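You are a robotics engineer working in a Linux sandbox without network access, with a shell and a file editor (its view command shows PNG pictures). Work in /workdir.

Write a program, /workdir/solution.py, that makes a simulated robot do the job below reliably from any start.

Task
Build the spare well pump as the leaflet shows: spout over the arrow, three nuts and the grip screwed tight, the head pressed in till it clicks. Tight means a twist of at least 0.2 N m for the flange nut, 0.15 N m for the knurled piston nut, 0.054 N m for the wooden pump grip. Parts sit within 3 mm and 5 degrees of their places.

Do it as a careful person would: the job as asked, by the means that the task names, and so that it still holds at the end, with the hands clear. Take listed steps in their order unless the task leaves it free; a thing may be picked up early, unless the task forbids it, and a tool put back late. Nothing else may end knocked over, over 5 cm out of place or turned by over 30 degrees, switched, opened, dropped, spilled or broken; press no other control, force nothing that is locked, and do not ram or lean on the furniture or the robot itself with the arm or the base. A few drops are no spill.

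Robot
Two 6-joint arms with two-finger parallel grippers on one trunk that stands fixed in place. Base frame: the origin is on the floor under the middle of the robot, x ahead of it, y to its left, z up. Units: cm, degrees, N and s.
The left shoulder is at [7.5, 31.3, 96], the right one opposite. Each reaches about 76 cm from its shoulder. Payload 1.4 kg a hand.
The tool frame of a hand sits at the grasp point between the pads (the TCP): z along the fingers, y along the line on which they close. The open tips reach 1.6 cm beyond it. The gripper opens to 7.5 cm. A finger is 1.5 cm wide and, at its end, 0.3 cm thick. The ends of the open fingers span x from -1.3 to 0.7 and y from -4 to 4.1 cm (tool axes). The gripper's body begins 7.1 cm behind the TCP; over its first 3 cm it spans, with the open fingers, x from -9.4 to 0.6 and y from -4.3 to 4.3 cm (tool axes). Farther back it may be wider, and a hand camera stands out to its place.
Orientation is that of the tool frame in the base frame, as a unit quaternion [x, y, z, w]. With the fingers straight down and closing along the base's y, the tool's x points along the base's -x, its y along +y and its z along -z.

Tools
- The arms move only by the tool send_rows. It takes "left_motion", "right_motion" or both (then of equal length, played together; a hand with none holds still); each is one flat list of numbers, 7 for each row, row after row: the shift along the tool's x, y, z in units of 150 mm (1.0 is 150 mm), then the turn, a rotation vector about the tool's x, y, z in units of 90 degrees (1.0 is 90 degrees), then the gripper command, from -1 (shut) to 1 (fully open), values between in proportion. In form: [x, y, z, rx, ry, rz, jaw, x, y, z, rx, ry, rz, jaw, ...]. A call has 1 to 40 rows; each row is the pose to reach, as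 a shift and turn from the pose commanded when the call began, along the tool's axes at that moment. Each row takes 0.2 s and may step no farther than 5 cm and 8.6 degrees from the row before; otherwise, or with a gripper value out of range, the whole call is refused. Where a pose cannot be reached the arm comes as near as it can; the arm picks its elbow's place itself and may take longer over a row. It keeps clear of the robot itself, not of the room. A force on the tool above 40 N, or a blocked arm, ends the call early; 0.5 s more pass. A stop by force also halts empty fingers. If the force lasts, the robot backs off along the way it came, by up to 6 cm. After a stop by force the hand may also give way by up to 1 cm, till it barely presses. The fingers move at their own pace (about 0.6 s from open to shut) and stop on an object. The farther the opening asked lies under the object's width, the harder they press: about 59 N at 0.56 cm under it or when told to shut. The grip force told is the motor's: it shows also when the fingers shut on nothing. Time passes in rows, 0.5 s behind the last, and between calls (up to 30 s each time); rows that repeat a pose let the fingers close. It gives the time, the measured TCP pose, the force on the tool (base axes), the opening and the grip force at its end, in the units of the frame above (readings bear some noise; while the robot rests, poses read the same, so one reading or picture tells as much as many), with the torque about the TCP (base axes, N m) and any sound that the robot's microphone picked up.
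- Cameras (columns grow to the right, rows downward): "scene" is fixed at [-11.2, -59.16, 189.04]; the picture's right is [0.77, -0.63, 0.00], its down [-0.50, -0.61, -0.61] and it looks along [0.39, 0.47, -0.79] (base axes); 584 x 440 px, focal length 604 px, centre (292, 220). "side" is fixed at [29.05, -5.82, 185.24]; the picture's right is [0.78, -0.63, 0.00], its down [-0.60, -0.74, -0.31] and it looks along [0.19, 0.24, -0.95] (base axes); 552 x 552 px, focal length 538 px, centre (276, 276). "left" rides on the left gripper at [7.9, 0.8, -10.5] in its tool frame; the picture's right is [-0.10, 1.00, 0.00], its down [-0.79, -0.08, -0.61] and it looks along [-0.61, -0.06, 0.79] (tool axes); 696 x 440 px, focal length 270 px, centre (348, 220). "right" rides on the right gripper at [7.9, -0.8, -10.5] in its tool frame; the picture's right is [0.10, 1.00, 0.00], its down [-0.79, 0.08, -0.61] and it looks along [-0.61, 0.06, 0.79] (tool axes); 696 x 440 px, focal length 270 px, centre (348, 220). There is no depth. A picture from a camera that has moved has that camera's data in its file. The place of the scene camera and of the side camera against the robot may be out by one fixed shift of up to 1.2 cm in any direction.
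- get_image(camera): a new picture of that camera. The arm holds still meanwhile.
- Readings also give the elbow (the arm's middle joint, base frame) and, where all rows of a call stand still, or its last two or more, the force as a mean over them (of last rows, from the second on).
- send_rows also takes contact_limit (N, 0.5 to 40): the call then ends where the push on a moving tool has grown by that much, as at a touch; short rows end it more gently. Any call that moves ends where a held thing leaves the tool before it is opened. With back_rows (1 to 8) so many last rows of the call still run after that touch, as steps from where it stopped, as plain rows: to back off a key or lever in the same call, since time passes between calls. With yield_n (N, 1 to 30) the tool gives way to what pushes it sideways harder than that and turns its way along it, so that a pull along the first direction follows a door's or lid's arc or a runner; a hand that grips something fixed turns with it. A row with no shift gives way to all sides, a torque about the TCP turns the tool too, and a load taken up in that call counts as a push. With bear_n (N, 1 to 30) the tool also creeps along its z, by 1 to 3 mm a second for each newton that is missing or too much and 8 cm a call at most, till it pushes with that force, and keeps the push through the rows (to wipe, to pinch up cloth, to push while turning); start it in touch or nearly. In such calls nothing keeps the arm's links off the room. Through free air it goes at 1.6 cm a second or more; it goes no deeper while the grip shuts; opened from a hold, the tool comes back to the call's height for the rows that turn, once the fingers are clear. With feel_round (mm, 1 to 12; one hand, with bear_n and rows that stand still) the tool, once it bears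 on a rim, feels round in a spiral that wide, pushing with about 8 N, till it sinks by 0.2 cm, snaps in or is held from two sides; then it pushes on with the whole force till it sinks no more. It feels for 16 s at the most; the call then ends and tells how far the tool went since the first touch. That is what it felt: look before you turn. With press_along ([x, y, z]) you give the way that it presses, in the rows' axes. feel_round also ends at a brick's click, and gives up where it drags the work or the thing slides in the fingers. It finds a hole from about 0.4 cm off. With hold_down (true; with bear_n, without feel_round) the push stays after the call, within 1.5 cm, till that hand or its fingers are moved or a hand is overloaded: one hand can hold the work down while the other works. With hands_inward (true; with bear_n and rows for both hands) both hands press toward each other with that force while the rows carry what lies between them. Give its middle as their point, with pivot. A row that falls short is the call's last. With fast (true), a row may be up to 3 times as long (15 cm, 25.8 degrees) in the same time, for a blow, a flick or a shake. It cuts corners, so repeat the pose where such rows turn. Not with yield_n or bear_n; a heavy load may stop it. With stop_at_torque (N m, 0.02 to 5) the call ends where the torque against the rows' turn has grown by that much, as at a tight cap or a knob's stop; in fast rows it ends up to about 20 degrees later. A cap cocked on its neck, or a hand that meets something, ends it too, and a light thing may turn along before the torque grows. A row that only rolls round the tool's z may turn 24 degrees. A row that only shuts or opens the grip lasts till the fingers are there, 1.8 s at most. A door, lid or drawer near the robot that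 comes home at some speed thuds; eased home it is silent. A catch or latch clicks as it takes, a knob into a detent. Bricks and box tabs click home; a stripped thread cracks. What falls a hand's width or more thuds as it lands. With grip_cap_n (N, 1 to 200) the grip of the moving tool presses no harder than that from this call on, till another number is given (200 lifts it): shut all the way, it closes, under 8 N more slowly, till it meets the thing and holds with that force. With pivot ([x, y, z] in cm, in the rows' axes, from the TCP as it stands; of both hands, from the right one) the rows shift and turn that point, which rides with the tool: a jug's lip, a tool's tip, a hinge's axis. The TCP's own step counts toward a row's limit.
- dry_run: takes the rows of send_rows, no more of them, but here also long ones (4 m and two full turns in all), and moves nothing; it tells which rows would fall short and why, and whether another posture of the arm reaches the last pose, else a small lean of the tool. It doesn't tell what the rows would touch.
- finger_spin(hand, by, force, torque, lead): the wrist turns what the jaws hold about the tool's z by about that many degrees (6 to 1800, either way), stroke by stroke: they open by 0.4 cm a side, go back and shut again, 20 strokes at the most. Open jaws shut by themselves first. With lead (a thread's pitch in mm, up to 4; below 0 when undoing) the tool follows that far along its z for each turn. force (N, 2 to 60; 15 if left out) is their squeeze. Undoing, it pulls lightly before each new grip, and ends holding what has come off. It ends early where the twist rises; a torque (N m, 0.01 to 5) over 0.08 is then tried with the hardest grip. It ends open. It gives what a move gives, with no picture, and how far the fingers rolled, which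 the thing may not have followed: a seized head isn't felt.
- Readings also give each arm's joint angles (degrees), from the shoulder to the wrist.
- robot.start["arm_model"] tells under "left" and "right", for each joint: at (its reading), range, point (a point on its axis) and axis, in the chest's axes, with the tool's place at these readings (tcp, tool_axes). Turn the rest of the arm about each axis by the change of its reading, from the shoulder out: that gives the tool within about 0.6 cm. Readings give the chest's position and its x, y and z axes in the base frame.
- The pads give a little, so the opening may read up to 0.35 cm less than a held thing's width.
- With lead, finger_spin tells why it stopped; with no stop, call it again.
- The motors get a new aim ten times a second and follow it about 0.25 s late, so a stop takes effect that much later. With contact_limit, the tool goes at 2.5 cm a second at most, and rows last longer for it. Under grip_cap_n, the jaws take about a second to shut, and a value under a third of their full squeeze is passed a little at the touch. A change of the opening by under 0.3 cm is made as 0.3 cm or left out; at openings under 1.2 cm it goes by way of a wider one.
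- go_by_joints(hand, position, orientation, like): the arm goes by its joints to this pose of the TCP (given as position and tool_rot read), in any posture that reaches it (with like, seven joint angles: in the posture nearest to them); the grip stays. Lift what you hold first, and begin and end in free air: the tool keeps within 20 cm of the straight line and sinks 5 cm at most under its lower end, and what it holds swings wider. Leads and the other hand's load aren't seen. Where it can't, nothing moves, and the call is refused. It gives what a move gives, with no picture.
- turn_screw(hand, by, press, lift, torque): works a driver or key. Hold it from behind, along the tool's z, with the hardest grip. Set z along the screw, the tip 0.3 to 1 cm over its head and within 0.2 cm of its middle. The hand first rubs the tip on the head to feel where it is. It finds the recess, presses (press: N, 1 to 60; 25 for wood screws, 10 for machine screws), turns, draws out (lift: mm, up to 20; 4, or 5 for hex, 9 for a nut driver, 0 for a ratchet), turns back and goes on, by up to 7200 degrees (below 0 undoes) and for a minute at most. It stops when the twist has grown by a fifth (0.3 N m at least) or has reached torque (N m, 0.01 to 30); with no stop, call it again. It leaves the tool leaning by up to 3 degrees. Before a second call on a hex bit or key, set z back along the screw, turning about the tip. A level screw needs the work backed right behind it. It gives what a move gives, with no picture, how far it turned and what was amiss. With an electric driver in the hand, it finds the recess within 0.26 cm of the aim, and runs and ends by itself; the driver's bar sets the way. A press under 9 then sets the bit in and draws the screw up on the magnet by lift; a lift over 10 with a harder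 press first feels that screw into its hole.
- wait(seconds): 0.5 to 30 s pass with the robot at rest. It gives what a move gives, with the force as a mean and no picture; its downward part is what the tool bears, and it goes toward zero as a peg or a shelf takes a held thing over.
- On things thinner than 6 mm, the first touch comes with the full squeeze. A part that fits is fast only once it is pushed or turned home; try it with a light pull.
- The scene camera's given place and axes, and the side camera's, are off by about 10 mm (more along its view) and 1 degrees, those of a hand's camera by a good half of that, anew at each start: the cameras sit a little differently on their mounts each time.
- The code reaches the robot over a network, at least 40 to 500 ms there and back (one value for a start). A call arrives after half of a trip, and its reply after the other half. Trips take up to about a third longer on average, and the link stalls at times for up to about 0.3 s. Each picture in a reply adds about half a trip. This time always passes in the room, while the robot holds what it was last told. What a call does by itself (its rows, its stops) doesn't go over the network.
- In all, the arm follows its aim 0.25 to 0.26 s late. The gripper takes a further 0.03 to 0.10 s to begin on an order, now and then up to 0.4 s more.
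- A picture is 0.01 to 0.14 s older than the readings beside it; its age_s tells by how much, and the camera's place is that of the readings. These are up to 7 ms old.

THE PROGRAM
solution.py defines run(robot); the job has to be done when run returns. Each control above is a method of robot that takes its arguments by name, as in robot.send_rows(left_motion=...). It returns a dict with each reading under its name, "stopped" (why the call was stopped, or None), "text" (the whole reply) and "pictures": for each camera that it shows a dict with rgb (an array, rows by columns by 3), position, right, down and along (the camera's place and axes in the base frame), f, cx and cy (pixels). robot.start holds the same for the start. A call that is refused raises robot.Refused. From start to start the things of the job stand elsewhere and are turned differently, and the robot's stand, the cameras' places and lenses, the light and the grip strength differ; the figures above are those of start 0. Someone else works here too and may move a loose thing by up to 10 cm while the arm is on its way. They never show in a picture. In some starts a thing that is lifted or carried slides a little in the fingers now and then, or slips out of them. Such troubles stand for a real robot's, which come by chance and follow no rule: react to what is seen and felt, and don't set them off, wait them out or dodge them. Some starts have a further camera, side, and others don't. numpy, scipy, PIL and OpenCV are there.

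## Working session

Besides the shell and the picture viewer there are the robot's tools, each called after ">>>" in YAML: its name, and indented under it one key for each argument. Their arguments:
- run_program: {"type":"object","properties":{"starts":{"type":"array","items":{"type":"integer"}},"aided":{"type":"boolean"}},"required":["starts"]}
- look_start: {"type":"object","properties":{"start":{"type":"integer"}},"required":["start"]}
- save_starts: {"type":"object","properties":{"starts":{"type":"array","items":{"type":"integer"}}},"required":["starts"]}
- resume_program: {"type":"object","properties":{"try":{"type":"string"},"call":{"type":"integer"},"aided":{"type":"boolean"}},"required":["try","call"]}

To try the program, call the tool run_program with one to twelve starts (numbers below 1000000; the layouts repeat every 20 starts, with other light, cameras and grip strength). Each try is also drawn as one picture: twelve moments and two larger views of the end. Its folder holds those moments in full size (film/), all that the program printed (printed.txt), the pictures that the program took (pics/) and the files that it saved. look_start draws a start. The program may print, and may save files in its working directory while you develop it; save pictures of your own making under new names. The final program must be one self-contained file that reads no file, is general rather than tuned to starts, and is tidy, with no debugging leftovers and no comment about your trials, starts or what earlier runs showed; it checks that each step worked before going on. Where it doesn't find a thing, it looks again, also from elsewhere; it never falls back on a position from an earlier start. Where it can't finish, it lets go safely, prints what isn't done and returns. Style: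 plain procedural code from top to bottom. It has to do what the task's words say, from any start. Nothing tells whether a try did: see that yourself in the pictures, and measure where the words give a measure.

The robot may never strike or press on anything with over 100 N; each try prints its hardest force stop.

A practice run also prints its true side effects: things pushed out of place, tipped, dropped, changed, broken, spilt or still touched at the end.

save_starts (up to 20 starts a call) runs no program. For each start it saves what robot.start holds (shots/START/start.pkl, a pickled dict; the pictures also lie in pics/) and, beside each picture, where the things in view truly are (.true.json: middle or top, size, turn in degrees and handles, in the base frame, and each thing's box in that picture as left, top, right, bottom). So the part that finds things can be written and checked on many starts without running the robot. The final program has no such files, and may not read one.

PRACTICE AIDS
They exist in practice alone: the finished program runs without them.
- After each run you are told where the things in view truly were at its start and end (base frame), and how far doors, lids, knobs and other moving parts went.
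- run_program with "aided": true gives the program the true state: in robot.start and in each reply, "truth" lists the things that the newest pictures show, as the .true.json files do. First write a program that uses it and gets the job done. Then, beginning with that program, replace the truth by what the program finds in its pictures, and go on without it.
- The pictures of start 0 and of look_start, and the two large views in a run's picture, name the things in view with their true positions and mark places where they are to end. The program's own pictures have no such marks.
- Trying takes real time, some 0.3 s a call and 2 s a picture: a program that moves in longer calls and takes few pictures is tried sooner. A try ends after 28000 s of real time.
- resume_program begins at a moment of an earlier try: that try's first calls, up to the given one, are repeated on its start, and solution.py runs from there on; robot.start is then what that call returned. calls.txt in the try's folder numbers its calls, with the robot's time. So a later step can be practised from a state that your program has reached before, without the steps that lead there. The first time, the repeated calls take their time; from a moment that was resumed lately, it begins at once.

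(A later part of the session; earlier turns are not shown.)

```bash
cd /workdir; wc -l src/*.py dev/*.py; cat src/a_geometry.py src/b_shapes.py
```

```text
   183 src/a_geometry.py
    76 src/b_shapes.py
    66 src/c_arm.py
   120 src/d_estimate.py
   187 src/e_vision.py
   192 src/f_find.py
    99 src/g_plan.py
   192 src/h_move.py
   356 src/i_handle.py
   119 src/j_screw.py
   113 src/k_foot.py
   197 src/l_steps.py
    41 dev/armerr.py
    23 dev/armerr2.py
    31 dev/boot.py
    44 dev/colours.py
    42 dev/dims.py
    25 dev/e1.py
    24 dev/e2.py
    46 dev/e3.py
    36 dev/e4.py
    29 dev/e5.py
     9 dev/e6.py
    13 dev/e7.py
    18 dev/fitcol.py
    56 dev/fitdims.py
    53 dev/fitfinger.py
   110 dev/geo.py
    71 dev/hook.py
    27 dev/kin.py
    31 dev/lay.py
    69 dev/lib0.py
    24 dev/mont.py
    32 dev/off.py
    78 dev/sfm.py
    28 dev/t_find.py
    10 dev/t_k.py
    13 dev/t_lens.py
     7 dev/t_q.py
    19 dev/t_stiff.py
    26 dev/t_stroke.py
    10 dev/t_w.py
    16 dev/x1.py
    32 dev/x2.py
    16 dev/x3.py
    25 dev/x4.py
  3034 total
"""Builds the spare well pump with two arms and their hand cameras.

Lengths are in cm and angles in degrees; poses are 4 x 4 matrices in the base frame.
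One Kalman filter holds the errors of both arms and the poses of all parts, and every
picture corrects it by fitting the edges of the parts' shapes.
"""
from collections import Counter
from functools import partial
from types import SimpleNamespace

import cv2
import numpy as np
from scipy.spatial.transform import Rotation

X, Y, Z = np.eye(3)
TABLE_TOP, BOARD_TOP = 72.0, 73.2
HANDS = ('left', 'right')
SIDE = {'left': 1.0, 'right': -1.0}
OTHER = {'left': 'right', 'right': 'left'}
world = SimpleNamespace()


class Trouble(Exception):
    """A step did not work."""


# ---------------------------------------------------------------- geometry

def unit(v):
    v = np.asarray(v, float)
    return v / np.maximum(norm(v)[..., None], 1e-12)


def norm(v):
    return np.linalg.norm(v, axis=-1)


def wrap(angle):
    return (angle + 180) % 360 - 180


def bearing(v):
    return np.degrees(np.arctan2(v[..., 1], v[..., 0]))


def between(a, b):
    return np.degrees(np.arccos(np.clip(unit(a) @ unit(b), -1, 1)))


def shift(x=0.0, y=0.0, z=0.0):
    T = np.eye(4)
    T[:3, 3] = x, y, z
    return T


def turn(axis, degrees, about=(0.0, 0.0, 0.0)):
    T = np.eye(4)
    T[:3, :3] = cv2.Rodrigues(np.radians(degrees) * np.asarray(axis, float))[0]
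    T[:3, 3] = about - T[:3, :3] @ about
    return T


def pose(step):
    """The pose for a shift and a rotation vector."""
    return shift(*step[:3]) @ turn(step[3:], 1.0)


def step_of(T):
    return np.r_[T[:3, 3], Rotation.from_matrix(T[:3, :3]).as_rotvec(degrees=True)]


def inverse(T):
    return np.linalg.inv(T)


def apply(T, points):
    return np.asarray(points, float) @ T[:3, :3].T + T[:3, 3]


def glide(start, end, step=3.0, angle=7.0):
    """Evenly spaced poses on the straight way from start to end."""
    whole = step_of(inverse(start) @ end)
    count = int(np.ceil(max(norm(whole[:3]) / step, norm(whole[3:]) / angle, 1)))
    return [start @ pose(whole * i / count) for i in range(1, count + 1)]


def twists(T):
    """Maps a small step in the frame T to a twist about the base frame's origin."""
    A = np.zeros((6, 6))
    A[:3, :3] = T[:3, :3]
    A[3:, 3:] = np.radians(T[:3, :3])
    A[:3, 3:] = np.cross(T[:3, 3], A[3:, 3:].T).T
    return A


def circle(radius, z, x=0.0, y=0.0, corners=36):
    a = np.arange(corners) * 2 * np.pi / corners
    return np.c_[x + radius * np.cos(a), y + radius * np.sin(a), np.full(corners, float(z))]


def level(points, z):
    return np.c_[np.array(points, float), np.full(len(points), float(z))]


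def rectangle(x0, x1, y0, y1):
    return [(x1, y0), (x1, y1), (x0, y1), (x0, y0)]


def loft(low, high, colour, frame=np.eye(4), rims=(True, True)):
    """A convex solid between two outlines, with the edges that a camera can see on it."""
    low, high = apply(frame, low), apply(frame, high)
    after = np.roll(np.arange(len(low)), -1)
    sides = unit(np.cross(low[after] + high[after] - low - high, high + high[after] - low - low[after]))
    up = np.tile(frame[:3, 2], (len(low), 1))
    corners = np.vstack([low, high])
    normals = np.vstack([sides, -up[:1], up[:1]])
    edges = [(low[after], high[after], sides, sides[after], (sides * sides[after]).sum(1) < 0.9)]
    edges += [(rim, rim[after], sides, face, np.ones(len(rim), bool))
              for rim, face, seen in ((low, -up, rims[0]), (high, up, rims[1])) if seen]
    return SimpleNamespace(normals=normals, offsets=(normals @ corners.T).max(1), corners=corners, colour=colour,
                           middle=corners.mean(0), radius=norm(corners - corners.mean(0)).max(),
                           edges=[np.concatenate(column) for column in zip(*edges)])


def tube(radius, z0, z1, colour, x=0.0, y=0.0, **more):
    return loft(circle(radius, z0, x, y), circle(radius, z1, x, y), colour, **more)


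def slab(outline, z0, z1, colour, **more):
    return loft(level(outline, z0), level(outline, z1), colour, **more)


def mark(outline, facing=1.0):
    """The rim of a hole or of a painted sign on a level face."""
    face = np.tile(Z * facing, (len(outline), 1))
    return SimpleNamespace(normals=None, colour=-1,
                           edges=[outline, np.roll(outline, -1, 0), face, face, np.ones(len(outline), bool)])


def shape(pieces, spacing):
    """Joins solids and marks, and sets points along all their edges."""
    columns = []
    for piece in pieces:
        a, b, face1, face2, sharp = piece.edges
        count = np.ceil(norm(b - a) / spacing - 0.013).astype(int).clip(1)
        i = np.repeat(np.arange(len(a)), count)
        t = (np.arange(len(i)) - np.repeat(np.cumsum(count) - count, count) + 0.5) / count[i]
        columns.append((a[i] + (b - a)[i] * t[:, None], (b - a)[i] / count[i, None], face1[i], face2[i], sharp[i],
                        np.full(len(i), piece.colour)))
    at, along, face1, face2, sharp, colour = map(np.concatenate, zip(*columns))
    return SimpleNamespace(at=at, along=along, face1=face1, face2=face2, sharp=sharp, colour=colour,
                           solids=[piece for piece in pieces if piece.normals is not None])


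def hidden(eye, points, bodies):
    """Tells for each point whether one of the (shape, pose) bodies lies between it and the eye."""
    result = np.zeros(len(points), bool)
    for body, T in bodies:
        back = inverse(T)
        start = apply(back, eye)
        ways = apply(back, points) - start
        rays = unit(ways)
        for solid in body.solids:
            middle = solid.middle - start
            near = np.nonzero(~result & (middle @ middle - (rays @ middle) ** 2 < solid.radius ** 2))[0]
            if len(near):
                slope = ways[near] @ solid.normals.T
                t = (solid.offsets - 0.03 - solid.normals @ start) / np.where(np.abs(slope) < 1e-9, 1e-9, slope)
                result[near] = np.where(slope < 0, t, 0).max(1) < np.where(slope >= 0, t, 1).min(1).clip(max=1)
    return result


def distance(points, bodies, limit=3.0):
    """How far each point is from the nearest body, up to a limit; below zero inside of one."""
    result = np.full(len(points), limit)
    for body, T in bodies:
        for solid in body.solids:
            away = points - apply(T, solid.middle)
            near = np.nonzero(np.einsum('ij,ij->i', away, away) < (solid.radius + limit) ** 2)[0]
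            if len(near):
                local = (points[near] - T[:3, 3]) @ T[:3, :3]
                result[near] = np.minimum(result[near], (local @ solid.normals.T - solid.offsets).max(1))
    return result

# ---------------------------------------------------------------- the shapes of the parts and of the hand

WOOD, DARK, BLUE, BRASS, LEATHER, HANDLE, TABLE, STEEL = range(8)
STUD_Y, STUD_TOP, FLANGE_TOP, BARREL_HEIGHT, ROD_TOP = 6.6, 6.4, 3.5, 12.45, 16.5
ALONG_X, ALONG_Y = turn(Y, 90), turn(X, -90)
OPEN = 7.5


def flange_outline():
    a = np.linspace(-1.32, 1.32, 11)
    end = np.c_[-1.28 * np.sin(a), STUD_Y + 1.28 * np.cos(a)]
    return np.vstack([(3.08, 0), end, (-3.08, 0), -end])


def gasket_shape(squash):
    """The rubber gasket, narrowed to some share of its width as it is between the fingers."""
    scale = (squash, 1, 1)
    holes = [circle(1.9, 0.3)] + [circle(0.54, 0.3, y=y, corners=16) for y in (STUD_Y, -STUD_Y)]
    return shape([slab(flange_outline() * scale[:2], 0, 0.3, DARK)] + [mark(hole * scale) for hole in holes], 0.3)


SHAPES = {
    'board': shape([slab(rectangle(-15.9, 15.9, -41.9, 41.9), -1.2, 0, WOOD, rims=(False, True))], 1.0),
    'foot': shape([slab(rectangle(-6.12, 6.12, -9.95, 9.95), 0, 1.42, DARK),
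                   slab(flange_outline(), 1.42, FLANGE_TOP, DARK),
                   tube(0.36, FLANGE_TOP, STUD_TOP - 0.05, STEEL, y=STUD_Y),
                   tube(0.36, FLANGE_TOP, STUD_TOP - 0.05, STEEL, y=-STUD_Y),
                   tube(0.92, -7.5, -2.5, DARK, x=-2.5, frame=ALONG_X, rims=(True, False)),
                   mark(circle(1.05, FLANGE_TOP)), mark(level([(3.43, 1.28), (3.43, -1.28), (5.5, 0)], 1.42))], 0.3),
    'gasket': gasket_shape(1.0),
    'barrel': shape([slab(flange_outline(), 0, 0.74, BLUE), tube(2.78, 0.74, BARREL_HEIGHT, BLUE),
                     tube(0.92, 2.3, 6.2, BLUE, x=-9.55, frame=ALONG_X, rims=(False, False)),
                     tube(0.92, 7.18, 9.4, BLUE, x=7.13, rims=(True, False)),
                     mark(circle(2.22, BARREL_HEIGHT)), mark(circle(0.51, 0.74, y=STUD_Y, corners=16)),
                     mark(circle(0.51, 0.74, y=-STUD_Y, corners=16))], 0.3),
    'poppet': shape([tube(0.87, 0, 1.54, BRASS, rims=(True, False)), tube(1.52, 1.54, 1.94, BRASS),
                     tube(0.63, 1.94, 3.23, BRASS)], 0.2),
    'nut': shape([tube(0.79, 0, 0.5, DARK, rims=(True, False)), tube(1.31, 0.5, 1.57, DARK),
                  mark(circle(0.4, 1.57, corners=16))], 0.2),
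    'piston': shape([tube(2.03, 0, 1.39, BRASS), tube(0.39, 1.39, ROD_TOP - 0.05, STEEL)], 0.3),
    'seal': shape([tube(2.12, 0, 1.35, LEATHER)], 0.2),
    'knurl': shape([tube(1.19, 0, 2.58, BRASS), mark(circle(0.39, 2.58, corners=16)),
                    mark(circle(0.39, 0, corners=16), -1)], 0.2),
    'head': shape([tube(2.1, 0, 0.78, BLUE, rims=(True, False)), tube(2.88, 0.78, 1.5, BLUE),
                   tube(1.03, 1.5, 2.73, BRASS), mark(circle(0.43, 2.73, corners=16))], 0.2),
    'grip': shape([tube(0.86, 0, 1.8, STEEL, rims=(True, False)),
                   tube(1.08, -4.43, 4.43, HANDLE, y=-2.77, frame=ALONG_Y)], 0.2),
}
SHAPES['nut1'] = SHAPES['nut2'] = SHAPES['nut']
DISC = shape([tube(2.03, 0, 1.39, BRASS)], 5.0)
FAR_STUD = {key: shape([tube(1.3, 0, STUD_TOP, STEEL, y=y), slab(flange_outline(), 0, FLANGE_TOP, DARK)], 5.0)
            for key, y in (('stud1', STUD_Y), ('stud2', -STUD_Y))}
PARTS = ('foot', 'gasket', 'barrel', 'poppet', 'nut1', 'nut2', 'piston', 'seal', 'knurl', 'head', 'grip')

# Cuts through a finger: z, x of its back and of its front, y of its inner and of its outer face.
FINGER_CUTS = ((-6.1, -7.5, 0.92, 0.15, 2.3), (-4.66, -5.57, 0.91, 0.15, 2.0), (-2.98, -3.92, 0.92, 0.06, 1.29),
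               (-1.32, -2.76, 0.89, 0.02, 0.61), (1.24, -0.56, 0.87, -0.04, 0.16), (1.6, -0.26, 0.69, 0.0, 0.16))


def finger_shape(side, cuts):
    outlines = [level(rectangle(back, front, *sorted((side * inner, side * outer))), z)
                for z, back, front, inner, outer in cuts]
    return shape([loft(low, high, DARK, rims=(False, high is outlines[-1]))
                  for low, high in zip(outlines, outlines[1:])], 0.25)


FINGERS = {side: finger_shape(side, FINGER_CUTS) for side in (1, -1)}
CARRIAGE = shape([slab(rectangle(-9.4, 0.9, -3.6, 3.6), -10, -5.9, DARK)], 5.0)


def hand_bodies(T, gap):
    """The two fingers and their carriages."""
    return [(body, T @ shift(y=side * (gap / 2 + out))) for side in (1, -1)
            for body, out in ((FINGERS[side], 0), (CARRIAGE, -0.6))]
```

```bash
cd /workdir; cat src/c_arm.py src/d_estimate.py
```

```text
# ---------------------------------------------------------------- the arm

LINKS = (((0, 0, 0), 2, 0), ((2, 0, 0), 1, 0), ((0, 0, 26.4), 1, -90), ((24.5, 0, 6), 1, -90),
         ((0, 0, -7.4), 0, 0), ((0, 0, 0), 2, 0))
WRIST = np.array([-4.4, 0, -16.63])
WRIST_TO_TOOL = shift(*WRIST) @ turn(Y, 180)
MASSES = (0.0, 1.4, 1.0, 0.45, 0.4, 0.8)
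LENS = {hand: shift(7.9, 0.8 * s, -10.5) @ turn(Z, 90 + 5.61 * s) @ turn(X, -37.75) for hand, s in SIDE.items()}


def shoulder(hand):
    return np.array([6.0, 30 * SIDE[hand], 96.0])


def chain(hand, angles):
    """The tool's pose, each joint's twist per degree, and the torque that gravity puts on each joint."""
    T, points, axes = shift(*shoulder(hand)), [], []
    for (offset, axis, zero), angle in zip(LINKS, angles):
        T = T @ shift(*offset) @ turn(np.eye(3)[axis], angle + zero)
        points.append(T[:3, 3])
        axes.append(T[:3, axis])
    T, points, axes = T @ WRIST_TO_TOOL, np.array(points), np.array(axes)
    centres = np.vstack([(points[:5] + points[1:]) / 2, apply(T, (-4, 0, -9))])
    moments = np.cross(centres[None] - points[:, None], -0.0981 * Z) * np.triu(np.ones((6, 1)) * MASSES)[..., None]
    return T, np.radians(np.c_[np.cross(points, axes), axes].T), (moments.sum(1) * axes).sum(1)


def joints(hand, T):
    """Joint angles for one tool pose or many, and by how many degrees they stay inside their ranges."""
    R = T[..., :3, :3]
    wrist = T[..., :3, 3] + R @ WRIST - shoulder(hand)
    base = np.arctan2(wrist[..., 1], wrist[..., 0])
    c, s = np.cos(base)[..., None], np.sin(base)[..., None]
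    out, across, up = c * R[..., 0, :] + s * R[..., 1, :], c * R[..., 1, :] - s * R[..., 0, :], R[..., 2, :]
    tilt = np.arctan2(out[..., 2], up[..., 2]) % (2 * np.pi)
    swing = np.arcsin(across[..., 2].clip(-1, 1))
    c, s = -np.cos(tilt), -np.sin(tilt)
    roll = np.arctan2(-np.cos(swing) * across[..., 0] - np.sin(swing) * (s * out[..., 0] + c * up[..., 0]),
                      s * up[..., 0] - c * out[..., 0])
    r = np.hypot(wrist[..., 0], wrist[..., 1]) - 2 - 7.4 * np.sin(tilt)
    h = wrist[..., 2] - 7.4 * np.cos(tilt)
    span = np.hypot(r, h)
    bend = np.arccos(((span ** 2 - 26.4 ** 2 - 25.224 ** 2) / (2 * 26.4 * 25.224)).clip(-1, 1))
    lift = np.arctan2(r, h) - np.arctan2(25.224 * np.sin(bend), 26.4 + 25.224 * np.cos(bend))
    elbow = bend + np.radians(13.76)
    q = np.degrees(np.stack([base, lift, elbow, tilt - lift - elbow, swing, roll], -1))
    room = np.min(np.array([110, 88, 160, 88, 88, 118]) - np.abs(q), -1)
    return q, np.minimum(room, 5 * (51.3 - span))


def forearm(hand, T):
    """For many tool poses, points along the forearm and the wrist."""
    base, lift, elbow, wrist = np.radians(joints(hand, T)[0].T[:4])
    out = np.c_[np.cos(base), np.sin(base), 0 * base]
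    bend = shoulder(hand) + out * (2 + 26.4 * np.sin(lift))[:, None] + Z * 26.4 * np.cos(lift)[:, None]
    centre = T[:, :3, 3] + T[:, :3, :3] @ WRIST
    tilt = (lift + elbow + wrist)[:, None]
    joint = centre - 7.4 * (out * np.sin(tilt) + Z * np.cos(tilt))
    return np.stack([joint + share * (bend - joint) for share in (0, 0.25, 0.5, 0.75, 1)], 1)


def aim(point, heading, pitch):
    """A tool pose with level jaws; its fingers lean from straight down by pitch, toward heading."""
    return shift(*point) @ turn(Z, heading) @ turn(Y, 180 - pitch)


# ---------------------------------------------------------------- the filter

FRAMES = ('left lens', 'right lens', 'board') + PARTS
# An arm's unknowns: joint offsets, play that changes as it moves, bending per N m, and the shift of its base.
ARM_GUESS = np.r_[np.zeros(12), 0, 0.04, 0.08, 0.25, 0.3, 0, np.zeros(3)]
PLAY = np.array([0.04, 0.04, 0.06, 0.12, 0.12, 0.2])
ARM_DOUBT = np.r_[0.5, 0.5, 0.5, 3, 3, 3, PLAY, 0.001, 0.03, 0.04, 0.15, 0.15, 0.15, 1, 1, 1]
SLOTS = {hand: slice(21 * i, 21 * i + 21) for i, hand in enumerate(HANDS)}
SLOTS.update({name: slice(42 + 6 * i, 48 + 6 * i) for i, name in enumerate(FRAMES)})
UNKNOWNS = 42 + 6 * len(FRAMES)


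def start_filter(start):
    world.doubt = np.diag(np.r_[ARM_DOUBT, ARM_DOUBT, np.ones(UNKNOWNS - 42)] ** 2)
    world.errors = {hand: ARM_GUESS.copy() for hand in HANDS}
    world.frames, world.read, world.gap, world.wood, world.covered = {}, {}, {}, {}, set()
    for hand in HANDS:
        world.read[hand], world.gap[hand] = read_pose(start, hand), start[hand + '_finger_gap']
        set_frame(hand + ' lens', hand, LENS[hand], (0.45, 0.45, 0.9, 0.5, 0.5, 0.5))


def read_pose(reply, hand):
    T = shift(*reply[hand + '_position'])
    T[:3, :3] = Rotation.from_quat(reply[hand + '_tool_rot']).as_matrix()
    return T


def note_pose(hand, read):
    """Takes in a hand's new reading; the farther it went, the less is known of the play in its joints."""
    moved = step_of(inverse(world.read[hand]) @ read)
    keep = np.exp(-(norm(moved[:3]) + norm(moved[3:]) / 3) / 25)
    play = np.arange(6, 12) + SLOTS[hand].start
    world.errors[hand][6:12] *= keep
    world.doubt[play] *= keep
    world.doubt[:, play] *= keep
    world.doubt[play, play] += (1 - keep ** 2) * PLAY ** 2
    world.read[hand] = read


def true_tool(hand, read, errors):
    q = joints(hand, read)[0]
    ideal, _, torque = chain(hand, q)
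    T, axes, _ = chain(hand, q + errors[:6] + errors[6:12] + errors[12:18] * torque)
    return shift(*errors[18:]) @ T @ inverse(ideal) @ read, np.c_[axes, axes, axes * torque, np.eye(6, 3)]


def reading_for(hand, T):
    """The pose that the arm has to read so that its tool truly is at T."""
    errors = world.errors[hand]
    T = shift(*-errors[18:]) @ T
    q = joints(hand, T)[0]
    ideal, _, torque = chain(hand, q)
    return chain(hand, q - errors[:6] - errors[6:12] - errors[12:18] * torque)[0] @ inverse(ideal) @ T


def locate(name, change=np.zeros(UNKNOWNS), known=None):
    """A frame's pose after a change of the unknowns, and its twist per unit of each unknown."""
    known = {} if known is None else known
    if name not in known:
        if name is None:
            T, J = np.eye(4), np.zeros((6, UNKNOWNS))
        elif name in HANDS:
            J = np.zeros((6, UNKNOWNS))
            T, J[:, SLOTS[name]] = true_tool(name, world.read[name], world.errors[name] + change[SLOTS[name]])
        else:
            T, J = locate(world.frames[name].parent, change, known)
            T, J = T @ world.frames[name].T @ pose(change[SLOTS[name]]), J.copy()
            J[:, SLOTS[name]] = twists(T)
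        known[name] = T, J
    return known[name]


def where(name):
    return locate(name)[0]


def set_frame(name, parent, T, doubt):
    world.frames[name] = SimpleNamespace(parent=parent, T=T)
    world.doubt[SLOTS[name]] = 0
    world.doubt[:, SLOTS[name]] = 0
    loosen(name, doubt)


def loosen(name, doubt, axes=None):
    """Allows that a thing has moved a little along and about its own axes, or the given ones."""
    spread = np.diag(doubt) if axes is None else np.linalg.solve(twists(where(name)), twists(axes)) * doubt
    world.doubt[SLOTS[name], SLOTS[name]] += spread @ spread.T


def attach(name, parent):
    """Lets a thing ride with another parent from now on."""
    (T, J), (P, K) = locate(name), locate(parent)
    F = np.eye(UNKNOWNS)
    F[SLOTS[name]] = np.linalg.solve(twists(T), J - K)
    world.doubt = F @ world.doubt @ F.T
    world.frames[name] = SimpleNamespace(parent=parent, T=inverse(P) @ T)


def commit(change, information):
    world.doubt = np.linalg.solve(np.eye(UNKNOWNS) + world.doubt @ information, world.doubt)
    world.doubt = (world.doubt + world.doubt.T) / 2
    for hand in HANDS:
        world.errors[hand] += change[SLOTS[hand]]
    for name, frame in world.frames.items():
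        frame.T = frame.T @ pose(change[SLOTS[name]])


def learn(rows, misses, doubts):
    """Takes in measurements other than pictures: rows of a Jacobian, each with its miss and its doubt."""
    rows = np.array(rows) / np.array(doubts)[:, None]
    information = rows.T @ rows
    pull = rows.T @ (np.array(misses) / doubts)
    commit(np.linalg.solve(np.eye(UNKNOWNS) + world.doubt @ information, world.doubt @ pull), information)


def point_rows(name, point, other):
    """How a point that rides with one frame moves against another frame, per unit of each unknown."""
    return np.c_[np.eye(3), np.cross(point, np.eye(3)).T * -1] @ (locate(name)[1] - locate(other)[1])
```

```bash
cd /workdir; cat src/e_vision.py src/f_find.py
```

```text
# ---------------------------------------------------------------- fitting shapes to pictures

def new_view(hand, picture):
    rgb = cv2.GaussianBlur(np.asarray(picture['rgb'], np.float32) / 255, (0, 0), 0.6)
    return SimpleNamespace(hand=hand, rgb=rgb, tone=np.sqrt(rgb), f=picture['f'], T=where(hand + ' lens'),
                           centre=np.array([picture['cx'], picture['cy']]) - 0.5, colours=None,
                           read=dict(world.read), gap=dict(world.gap), hands=both_hands({}), tool=where(hand))


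def project(view, points):
    seen = (np.asarray(points, float) - view.T[:3, 3]) @ view.T[:3, :3]
    return seen[..., :2] / np.maximum(seen[..., 2:], 0.5) * view.f + view.centre, seen[..., 2]


def in_picture(view, points):
    pixels, depth = project(view, points)
    return (depth > 2) & (pixels > 3).all(-1) & (pixels < 2 * view.centre - 3).all(-1)


def sample(image, pixels):
    columns = np.rint(pixels[..., 0]).astype(int).clip(0, image.shape[1] - 1)
    return np.rint(pixels[..., 1]).astype(int).clip(0, image.shape[0] - 1), columns


def trace(view, body, T, index):
    """Edge points of a shape in the picture, with their outward normals."""
    points = apply(T, body.at[index])
    pixels, depth = project(view, points)
    along = project(view, points + body.along[index] @ T[:3, :3].T)[0] - pixels
    normals = unit(np.c_[-along[:, 1], along[:, 0]])
    outward = project(view, points + 0.01 * (body.face1 + body.face2)[index] @ T[:3, :3].T)[0] - pixels
    normals *= np.where((normals * outward).sum(1) < 0, -1, 1)[:, None]
    slope = np.c_[normals, -(normals * (pixels - view.centre)).sum(1) / view.f] @ view.T[:3, :3].T
    slope *= (view.f / depth)[:, None]
    return SimpleNamespace(points=points, pixels=pixels, depth=depth, normals=normals, length=norm(along),
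                           rows=np.c_[slope, np.cross(points, slope)], colour=body.colour[index])


def facing_edges(view, body, T):
    """The edge points that face the camera, and which of them lie on a solid's outline."""
    toward = apply(inverse(T), view.T[:3, 3]) - body.at
    first, second = (toward * body.face1).sum(1) > 0, (toward * body.face2).sum(1) > 0
    index = np.nonzero((first != second) | (first & body.sharp))[0]
    index = index[in_picture(view, apply(T, body.at[index]))]
    return index, (first != second)[index]


def visible_edges(view, targets, bodies):
    """For each (shape, pose) target, those of its edge points that nothing hides or crowds."""
    found = [facing_edges(view, body, T) for body, T in targets]
    edges = [trace(view, body, T, index) for (body, T), (index, _) in zip(targets, found)]
    points = np.vstack([e.points for e in edges])
    aside = np.vstack([unit(e.rows[:, :3]) * (1.5 * e.depth / view.f)[:, None] for e in edges])
    eye = view.T[:3, 3]
    blocked = hidden(eye, points, bodies)
    for side in (1, -1):
        free = np.nonzero(~blocked)[0]
        blocked[free] = hidden(eye, points[free] + side * aside[free] + 0.8 * unit(eye - points[free]), bodies)
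    blocked = np.split(blocked, np.cumsum([len(index) for index, _ in found])[:-1])
    return [(index[~b], outline[~b]) for (index, outline), b in zip(found, blocked)]


def find_edges(view, edge, outline, spread):
    """How far outward the likeliest edge lies from each point, in pixels, and how clear it is."""
    reach = int(2.2 * spread + 5)
    steps = np.arange(-reach, reach + 1.0)
    line = edge.pixels[:, None] + steps[:, None] * edge.normals[:, None]
    aside = 1.2 * edge.normals[:, None, ::-1] * (-1, 1)
    tones = sum(cv2.remap(view.tone, (line + k * aside).astype(np.float32), None, cv2.INTER_LINEAR,
                          borderMode=cv2.BORDER_REPLICATE) for k in (-1, 0, 1)) / 3
    rise = norm(tones[:, 2:] - tones[:, :-2])
    before, here, after = rise[:, 1:-3], rise[:, 2:-2], rise[:, 3:-1]
    clear = (here / 0.08).clip(0, 1) ** 2 * ((here >= after) & (here > before))
    if view.colours is not None:
        rows, columns = sample(view.tone, line)
        own = view.colours[rows, columns, edge.colour[:, None]]
        beyond = np.where(edge.colour[:, None] == WOOD, view.colours[rows, columns, TABLE], 1 - own)
        fits = np.maximum(own[:, :-6], own[:, 1:-5]) * np.maximum(beyond[:, 6:], beyond[:, 5:-1])
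        floor = 0.3 if spread < 2.5 else 0.03
        clear = clear * np.where((outline & (edge.colour != STEEL))[:, None], floor + (1 - floor) * fits, floor)
    best = (np.sqrt(here * clear) * np.exp(-0.5 * (steps[3:-3] / (1.5 * spread)) ** 2)).argmax(1)
    i = np.arange(len(best))
    a, b, c = before[i, best], here[i, best], after[i, best]
    return steps[3:-3][best] + (0.5 * (a - c) / np.minimum(a - 2 * b + c, -1e-6)).clip(-0.5, 0.5), clear[i, best]


def scene_bodies(known, change=np.zeros(UNKNOWNS)):
    bodies = [(SHAPES[name], locate(name, change, known)[0]) for name in world.frames if name in SHAPES]
    return bodies + both_hands(known, change)


def both_hands(known, change=np.zeros(UNKNOWNS)):
    return [body for hand in HANDS for body in hand_bodies(locate(hand, change, known)[0], world.gap[hand])]


def fit(view, names):
    """Fits the named things and the camera's own fingers to a picture, without changing the filter yet."""
    targets = [(name, SHAPES[name], np.eye(4)) for name in names]
    targets += [(view.hand, FINGERS[side], shift(y=side * world.gap[view.hand] / 2)) for side in (1, -1)]
    change, spreads, report = np.zeros(UNKNOWNS), {}, {}
    for attempt in range(30):
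        known = {}
        view.T, lens_rows = locate(view.hand + ' lens', change, known)
        placed = [(body, locate(name, change, known)[0] @ offset) for name, body, offset in targets]
        if attempt % 3 == 0:
            visible = visible_edges(view, placed, scene_bodies(known, change))
        information, pull = np.zeros((UNKNOWNS, UNKNOWNS)), np.zeros(UNKNOWNS)
        for i, ((name, _, _), (body, T), (index, outline)) in enumerate(zip(targets, placed, visible)):
            if name in HANDS:
                index = index[outline & (body.at[index, 2] > -4.6)]
                outline = np.ones(len(index), bool)
            if len(index) < 8:
                continue
            edge, J = trace(view, body, T, index), known[name][1] - lens_rows
            if i not in spreads:
                spreads[i] = min(40, 1.5 * np.sqrt(np.mean((edge.rows @ J @ world.doubt @ J.T * edge.rows).sum(1))) + 1.5)
            misses, clear = find_edges(view, edge, outline, spreads[i])
            share = np.minimum(edge.length / 6, 1)
            weights = clear * share * min(1, 40 / share.sum()) / (1 + (misses / (0.8 * spreads[i])) ** 2) ** 2
            weights /= 0.3 ** 2 + (0.015 * view.f / edge.depth) ** 2 + (0.15 * (spreads[i] - 1)) ** 2
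            rows = edge.rows * weights[:, None]
            information += J.T @ (rows.T @ edge.rows) @ J
            pull += J.T @ (rows.T @ misses)
            report[name] = judge(view, edge, outline, misses, clear)
        update = np.linalg.solve(np.eye(UNKNOWNS) + world.doubt @ information, world.doubt @ (pull + information @ change))
        if attempt >= 4 and attempt % 3 == 1 and max(spreads.values(), default=1) <= 1:
            return update, information, report
        change, spreads = update, {i: max(1, 0.72 * spread) for i, spread in spreads.items()}
    return change, information, report


def judge(view, edge, outline, misses, clear):
    """How many pixels of a thing's edges are in view, the share of them that is met, and of the right colour."""
    met = (np.abs(misses) < 1 + 0.04 * view.f / edge.depth) & (clear > 0.1)
    painted = outline & (edge.colour != STEEL)
    tint = 1.0
    if view.colours is not None and painted.any():
        inside = sample(view.tone, edge.pixels[painted] - 2 * edge.normals[painted])
        tint = np.average(view.colours[inside + (edge.colour[painted],)], weights=edge.length[painted])
    return SimpleNamespace(size=edge.length.sum(), met=np.average(met, weights=edge.length), tint=tint)


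def poor(verdict):
    return verdict.size > 20 and verdict.met + min(verdict.tint, 0.45) < 0.95


def agreement(report):
    """The share of the things' edges that is met."""
    verdicts = [verdict for name, verdict in report.items() if name not in HANDS]
    return (20 + sum(v.met * min(v.size, 300) for v in verdicts)) / (20 + sum(min(v.size, 300) for v in verdicts))


def digest(view):
    """Corrects the filter by a picture, leaving out what isn't where it should be; tells how each thing fits."""
    names = [name for name in world.frames if name in SHAPES and name not in world.covered]
    change, information, report = fit(view, names)
    if agreement(report) < 0.8:
        doubt = world.doubt.copy()
        play = np.arange(6, 12) + SLOTS[view.hand].start
        world.doubt[play, play] += (5 * PLAY) ** 2
        wider = fit(view, names)
        if agreement(wider[2]) > agreement(report) + 0.08:
            change, information, report = wider
        else:
            world.doubt = doubt
    misfits = {name: report[name] for name in names if name in report and poor(report[name])}
    if misfits:
        change, information, report = fit(view, [name for name in names if name not in misfits])
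    commit(change, information)
    view.T, view.hands = where(view.hand + ' lens'), both_hands({})
    return {**report, **misfits}


def digest_again(views):
    """Goes through earlier pictures once more, for things that have been found in them since."""
    now, reports = (dict(world.read), world.gap), []
    for view in views:
        for hand in HANDS:
            note_pose(hand, view.read[hand])
        world.gap = view.gap
        reports.append(digest(view))
    for hand in HANDS:
        note_pose(hand, now[0][hand])
    world.gap = now[1]
    return reports


# ---------------------------------------------------------------- finding things by their colours

# Against the board's colour, in logarithms: mean and spread of red/green, blue/green and green; correlation; weight.
PALETTE = ((WOOD, 0.00, 0.00, -0.05, 0.029, 0.038, 0.30, -0.26, 4.0),
           (TABLE, 0.12, -0.06, -0.49, 0.038, 0.054, 0.30, -0.48, 3.0),
           (DARK, -0.02, 0.08, -1.30, 0.053, 0.096, 0.45, -0.63, 0.14),
           (DARK, -0.12, 0.23, -1.00, 0.037, 0.039, 0.48, -0.29, 0.85),
           (BLUE, -0.24, 0.46, -0.92, 0.106, 0.114, 0.45, -0.85, 0.12),
           (BLUE, -0.54, 0.68, -0.85, 0.160, 0.090, 0.45, -0.85, 0.84),
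           (BRASS, 0.22, -0.88, -0.79, 0.084, 0.431, 0.40, -0.77, 0.49),
           (BRASS, 0.13, -0.70, -0.49, 0.049, 0.182, 0.40, -0.57, 0.35),
           (BRASS, -0.02, -0.27, 0.09, 0.071, 0.277, 0.30, -0.69, 0.12),
           (LEATHER, 0.31, -0.17, -1.12, 0.101, 0.109, 0.42, -0.61, 1.0),
           (HANDLE, 0.26, -0.23, -0.73, 0.060, 0.111, 0.35, -0.71, 1.0))
# For each part: its main colour, a point deep inside that colour, and the radius of its base.
MARKS = {'foot': (DARK, (0, 0, 1.4), 6.0), 'gasket': (DARK, (0, 3.8, 0.15), 4.0), 'barrel': (BLUE, (0, 0, 4), 3.0),
         'poppet': (BRASS, (0, 0, 1.7), 0.9), 'nut1': (DARK, (0, 0, 0.8), 0.8), 'nut2': (DARK, (0, 0, 0.8), 0.8),
         'piston': (BRASS, (0, 0, 0.7), 2.05), 'seal': (LEATHER, (0, 0, 0.7), 2.15), 'knurl': (BRASS, (0, 0, 1.3), 1.2),
         'head': (BLUE, (0, 0, 0.8), 2.1), 'grip': (HANDLE, (0, 0, 2.77), 1.0)}


def grid(xs, ys, z):
    return level(np.stack(np.meshgrid(xs, ys, indexing='ij'), -1).reshape(-1, 2), z)


def paint(view):
    """Gives each pixel its chances of being of each colour, with the board's wood as the reference."""
    if 'board' in world.frames:
        points, band = apply(where('board'), grid(np.arange(-14, 15), np.arange(-40, 41), 0)), (40, 90)
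    else:
        points, band = grid(np.arange(32, 70), np.arange(-30, 45), BOARD_TOP), (60, 90)
    points = points[in_picture(view, points)]
    points = points[~hidden(view.T[:3, 3], points, view.hands + obstacles())]
    logs = np.log(view.rgb + 0.02)
    logs = np.stack([logs[..., 0] - logs[..., 1], logs[..., 2] - logs[..., 1], logs[..., 1]], -1)
    if len(points) > 40:
        wood = logs[sample(logs, project(view, points)[0])]
        low, high = np.percentile(wood[:, 2], band)
        wood = np.median(wood[(wood[:, 2] >= low) & (wood[:, 2] <= high)], 0)
        if view.hand not in world.wood or norm((wood - world.wood[view.hand])[:2]) < 0.08:
            world.wood[view.hand] = wood
    logs -= world.wood.get(view.hand, np.float32((0.15, -0.3, -0.3)))
    view.colours = np.zeros(logs.shape[:2] + (8,), np.float32)
    view.colours[..., STEEL] = 0.02
    for colour, *mean, red, blue, green, link, weight in PALETTE:
        r, b, g = np.moveaxis((logs - np.float32(mean)) / np.float32((red, blue, green)), -1, 0)
        away = ((r * r - 2 * link * r * b + b * b) / (1 - link ** 2) + g * g).clip(max=60)
        view.colours[..., colour] += np.exp(-0.5 * away) * (weight / (15.75 * red * blue * green * (1 - link ** 2) ** 0.5))
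    view.colours /= view.colours.sum(-1, keepdims=True)


def uncovered(view, bodies):
    """A picture that is 0 where the bodies are and 1 elsewhere."""
    free = np.ones(view.rgb.shape[:2], np.uint8)
    for body, T in bodies:
        for solid in body.solids:
            pixels, depth = project(view, apply(T, solid.corners))
            if depth.max() > 2 and solid.colour not in (WOOD, STEEL):
                cv2.fillConvexPoly(free, cv2.convexHull(np.rint(pixels).astype(np.int32)), 0)
    free = cv2.erode(free, np.ones((3, 3)))
    free[[0, -1]] = free[:, [0, -1]] = 0
    return free.astype(np.float32)


def find_board(view):
    xs, ys = np.arange(15.0, 95), np.arange(-70.0, 85)
    pixels = sample(view.rgb, project(view, grid(xs, ys, BOARD_TOP))[0])
    plan = ((2 * view.colours[..., WOOD] - 1) * uncovered(view, view.hands))[pixels].reshape(len(xs), len(ys))
    best = (300, None)
    for angle in range(-24, 25, 4):
        cells = apply(turn(Z, -angle), grid(np.arange(-25, 26), np.arange(-46, 47), 0))
        pattern = ((np.abs(cells[:, 0]) < 16) & (np.abs(cells[:, 1]) < 42)).reshape(51, 93).astype(np.float32)
        _, score, _, (j, i) = cv2.minMaxLoc(cv2.matchTemplate(plan, pattern, cv2.TM_CCORR))
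        if score > best[0]:
            best = (score, shift(xs[i + 25], ys[j + 46], BOARD_TOP) @ turn(Z, angle))
    if best[1] is not None:
        set_frame('board', None, best[1], (3, 3, 0.01, 0.02, 0.02, 3))
    return best[1] is not None


def inside_board(points):
    """How far points lie inside the board's edge, seen from above."""
    local = apply(inverse(where('board')), points)
    return np.minimum(16 - np.abs(local[..., 0]), 42 - np.abs(local[..., 1]))


def ground(points):
    return np.where(inside_board(points) > 0, BOARD_TOP, TABLE_TOP) if 'board' in world.frames else BOARD_TOP


def rests(name):
    """The ways a part may lie on a level top: the turn of each, and the height of its origin over the top."""
    headings = {'foot': 24, 'gasket': 24, 'barrel': 24, 'grip': 12}.get(name, 1)
    ways = [(turn(Z, 360 * i / headings), 0.8 if name == 'gasket' else 0.0) for i in range(headings)]
    if name == 'knurl':
        ways += [(turn(Z, heading) @ turn(Y, 90), 1.2) for heading in range(0, 180, 20)]
    if name == 'piston':
        ways += [(turn(Z, heading) @ turn(Y, 96), 2.05) for heading in range(0, 360, 15)]
    if name == 'seal':
        ways += [(turn(Z, heading) @ turn(Y, 28), 1.0) for heading in range(0, 360, 90)]
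    return ways


def match(body, T, moves, masked_views, slack):
    """For each move of a shape, how well its colours begin at its outline, give or take some slack."""
    total, count = np.zeros(len(moves)), np.full(len(moves), 4.0)
    for view, mask in masked_views:
        index, outline = facing_edges(view, body, T)
        index = index[outline & (body.colour[index] != STEEL)]
        edge, eye = trace(view, body, T, index[::len(index) // 70 + 1]), view.T[:3, 3]
        outward = unit(edge.rows[:, :3]) * (slack + 1.6 * edge.depth / view.f)[:, None]
        outer = ~hidden(eye, eye + 2 * (edge.points + outward - eye), [(body, T)])
        inside, outside = (sample(mask, project(view, (edge.points + side * outward)[outer] + moves[:, None])[0])
                           for side in (-1, 1))
        seen, colours = mask[inside] * mask[outside], (edge.colour[outer],)
        total += ((view.colours[inside + colours] - view.colours[outside + colours]) * seen).sum(1)
        count += seen.sum(1)
    return total / count


def find_lens(hand, views):
    """Finds roughly how a camera sits on its mount, from where its own fingers show."""
    axes = LENS[hand][:3, :3]
    moves = np.vstack([grid(*[np.arange(-1.8, 1.8, 0.12)] * 2, depth) for depth in np.arange(-2.4, 2.5, 0.4)])
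    scores = -0.01 * ((moves / (0.5, 0.5, 0.8)) ** 2).sum(1)
    for view in views:
        for side, finger in FINGERS.items():
            scores += match(finger, view.tool @ shift(y=side * view.gap[hand] / 2), moves @ (view.tool[:3, :3] @ axes).T,
                            [(view, uncovered(view, []))], 0.03)
    rows = (where(hand)[:3, :3] @ axes).T @ point_rows(hand, where(hand)[:3, 3], hand + ' lens')
    learn(rows, moves[scores.argmax()], (0.07, 0.07, 0.3))


def scan(name, views, masks):
    """Likely poses of a part on the board or the table, as (score, pose), by the match of its outline."""
    colour, core, base = MARKS[name]
    spacing, body = 0.8 if base >= 3 else 0.35, SHAPES[name]
    spots = apply(where('board'), grid(np.arange(-22, 24, spacing), np.arange(-60, 60, spacing), 0))
    spots = spots[inside_board(spots) > (-2 if base >= 3 else -20)]
    found, heights = [], {}
    for way, lift in rests(name):
        heights.setdefault(round(lift + apply(way, core)[2], 1), []).append(way @ shift(*-np.array(core)))
    for height, ways in heights.items():
        spots[:, 2] = ground(spots) + height
        pixels = [sample(view.rgb, project(view, spots)[0]) for view in views]
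        seen = np.array([mask[p] for mask, p in zip(masks, pixels)])
        votes = sum(view.colours[p + (colour,)] * s for view, p, s in zip(views, pixels, seen)) / (seen.sum(0) + 0.3)
        left = np.nonzero(votes > 0.4)[0]
        for _ in range(20):
            if not len(left):
                break
            near = norm(spots[left] - spots[left[votes[left].argmax()]]) < 3 + base
            group, left = left[near], left[~near]
            middle = spots[group].mean(0)
            order = np.argsort([norm(view.T[:3, 3] - middle) / (s[group].mean() + 0.01) for view, s in zip(views, seen)])
            best = [(views[i], masks[i]) for i in order[:3]]
            for way in ways if len(group) * spacing ** 2 > 0.15 * base ** 2 else ():
                scores = match(body, shift(*middle) @ way, spots[group] - middle, best, 0.5 * spacing - 0.1)
                found.append((scores.max(), shift(*spots[group[scores.argmax()]]) @ way, best))
    found.sort(key=lambda entry: -entry[0])
    moves, finer = spacing * grid(np.linspace(-1, 1, 7), np.linspace(-1, 1, 7), 0), []
    for _, T, best in found[:8]:
        for angle in (-6, -3, 0, 3, 6) if base >= 3 else (0,):
            turned = turn(Z, angle, apply(T, core)) @ T
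            scores = match(body, turned, moves, best, 0.08)
            finer.append((scores.max(), shift(*moves[scores.argmax()]) @ turned))
    return finer


def lay(name, T):
    """Enters a part that was found lying at about this pose."""
    core = apply(T, MARKS[name][1])
    set_frame(name, None, T, np.zeros(6))
    edgy = abs(inside_board(core)) < MARKS[name][2] and name not in ('foot', 'gasket', 'barrel')
    tilt = (12 if name == 'seal' else 3) if edgy else 0.2 if T[2, 2] > 0.99 else 3
    loosen(name, (0.4, 0.4, 0.5 if edgy else 0.3 if name == 'gasket' else 0.03, tilt, tilt, 6), shift(*core))


def search(names, views):
    """Finds those of the named parts that the views show, the clearest one first."""
    for name in names:
        world.frames.pop(name, None)
    parts = [(SHAPES[name], where(name)) for name in world.frames if name in SHAPES]
    masks = [uncovered(view, parts + view.hands) for view in views]
    entries = sorted(((score, name, T) for name in names for score, T in scan(name, views, masks)), key=lambda e: -e[0])
    taken = []
    for score, name, T in entries:
        core = apply(T, MARKS[name][1])
        if score > 0.35 and name not in world.frames and (not taken or distance(core[None], taken)[0] > 0.5):
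            lay(name, T)
            taken.append((SHAPES[name], T))
```

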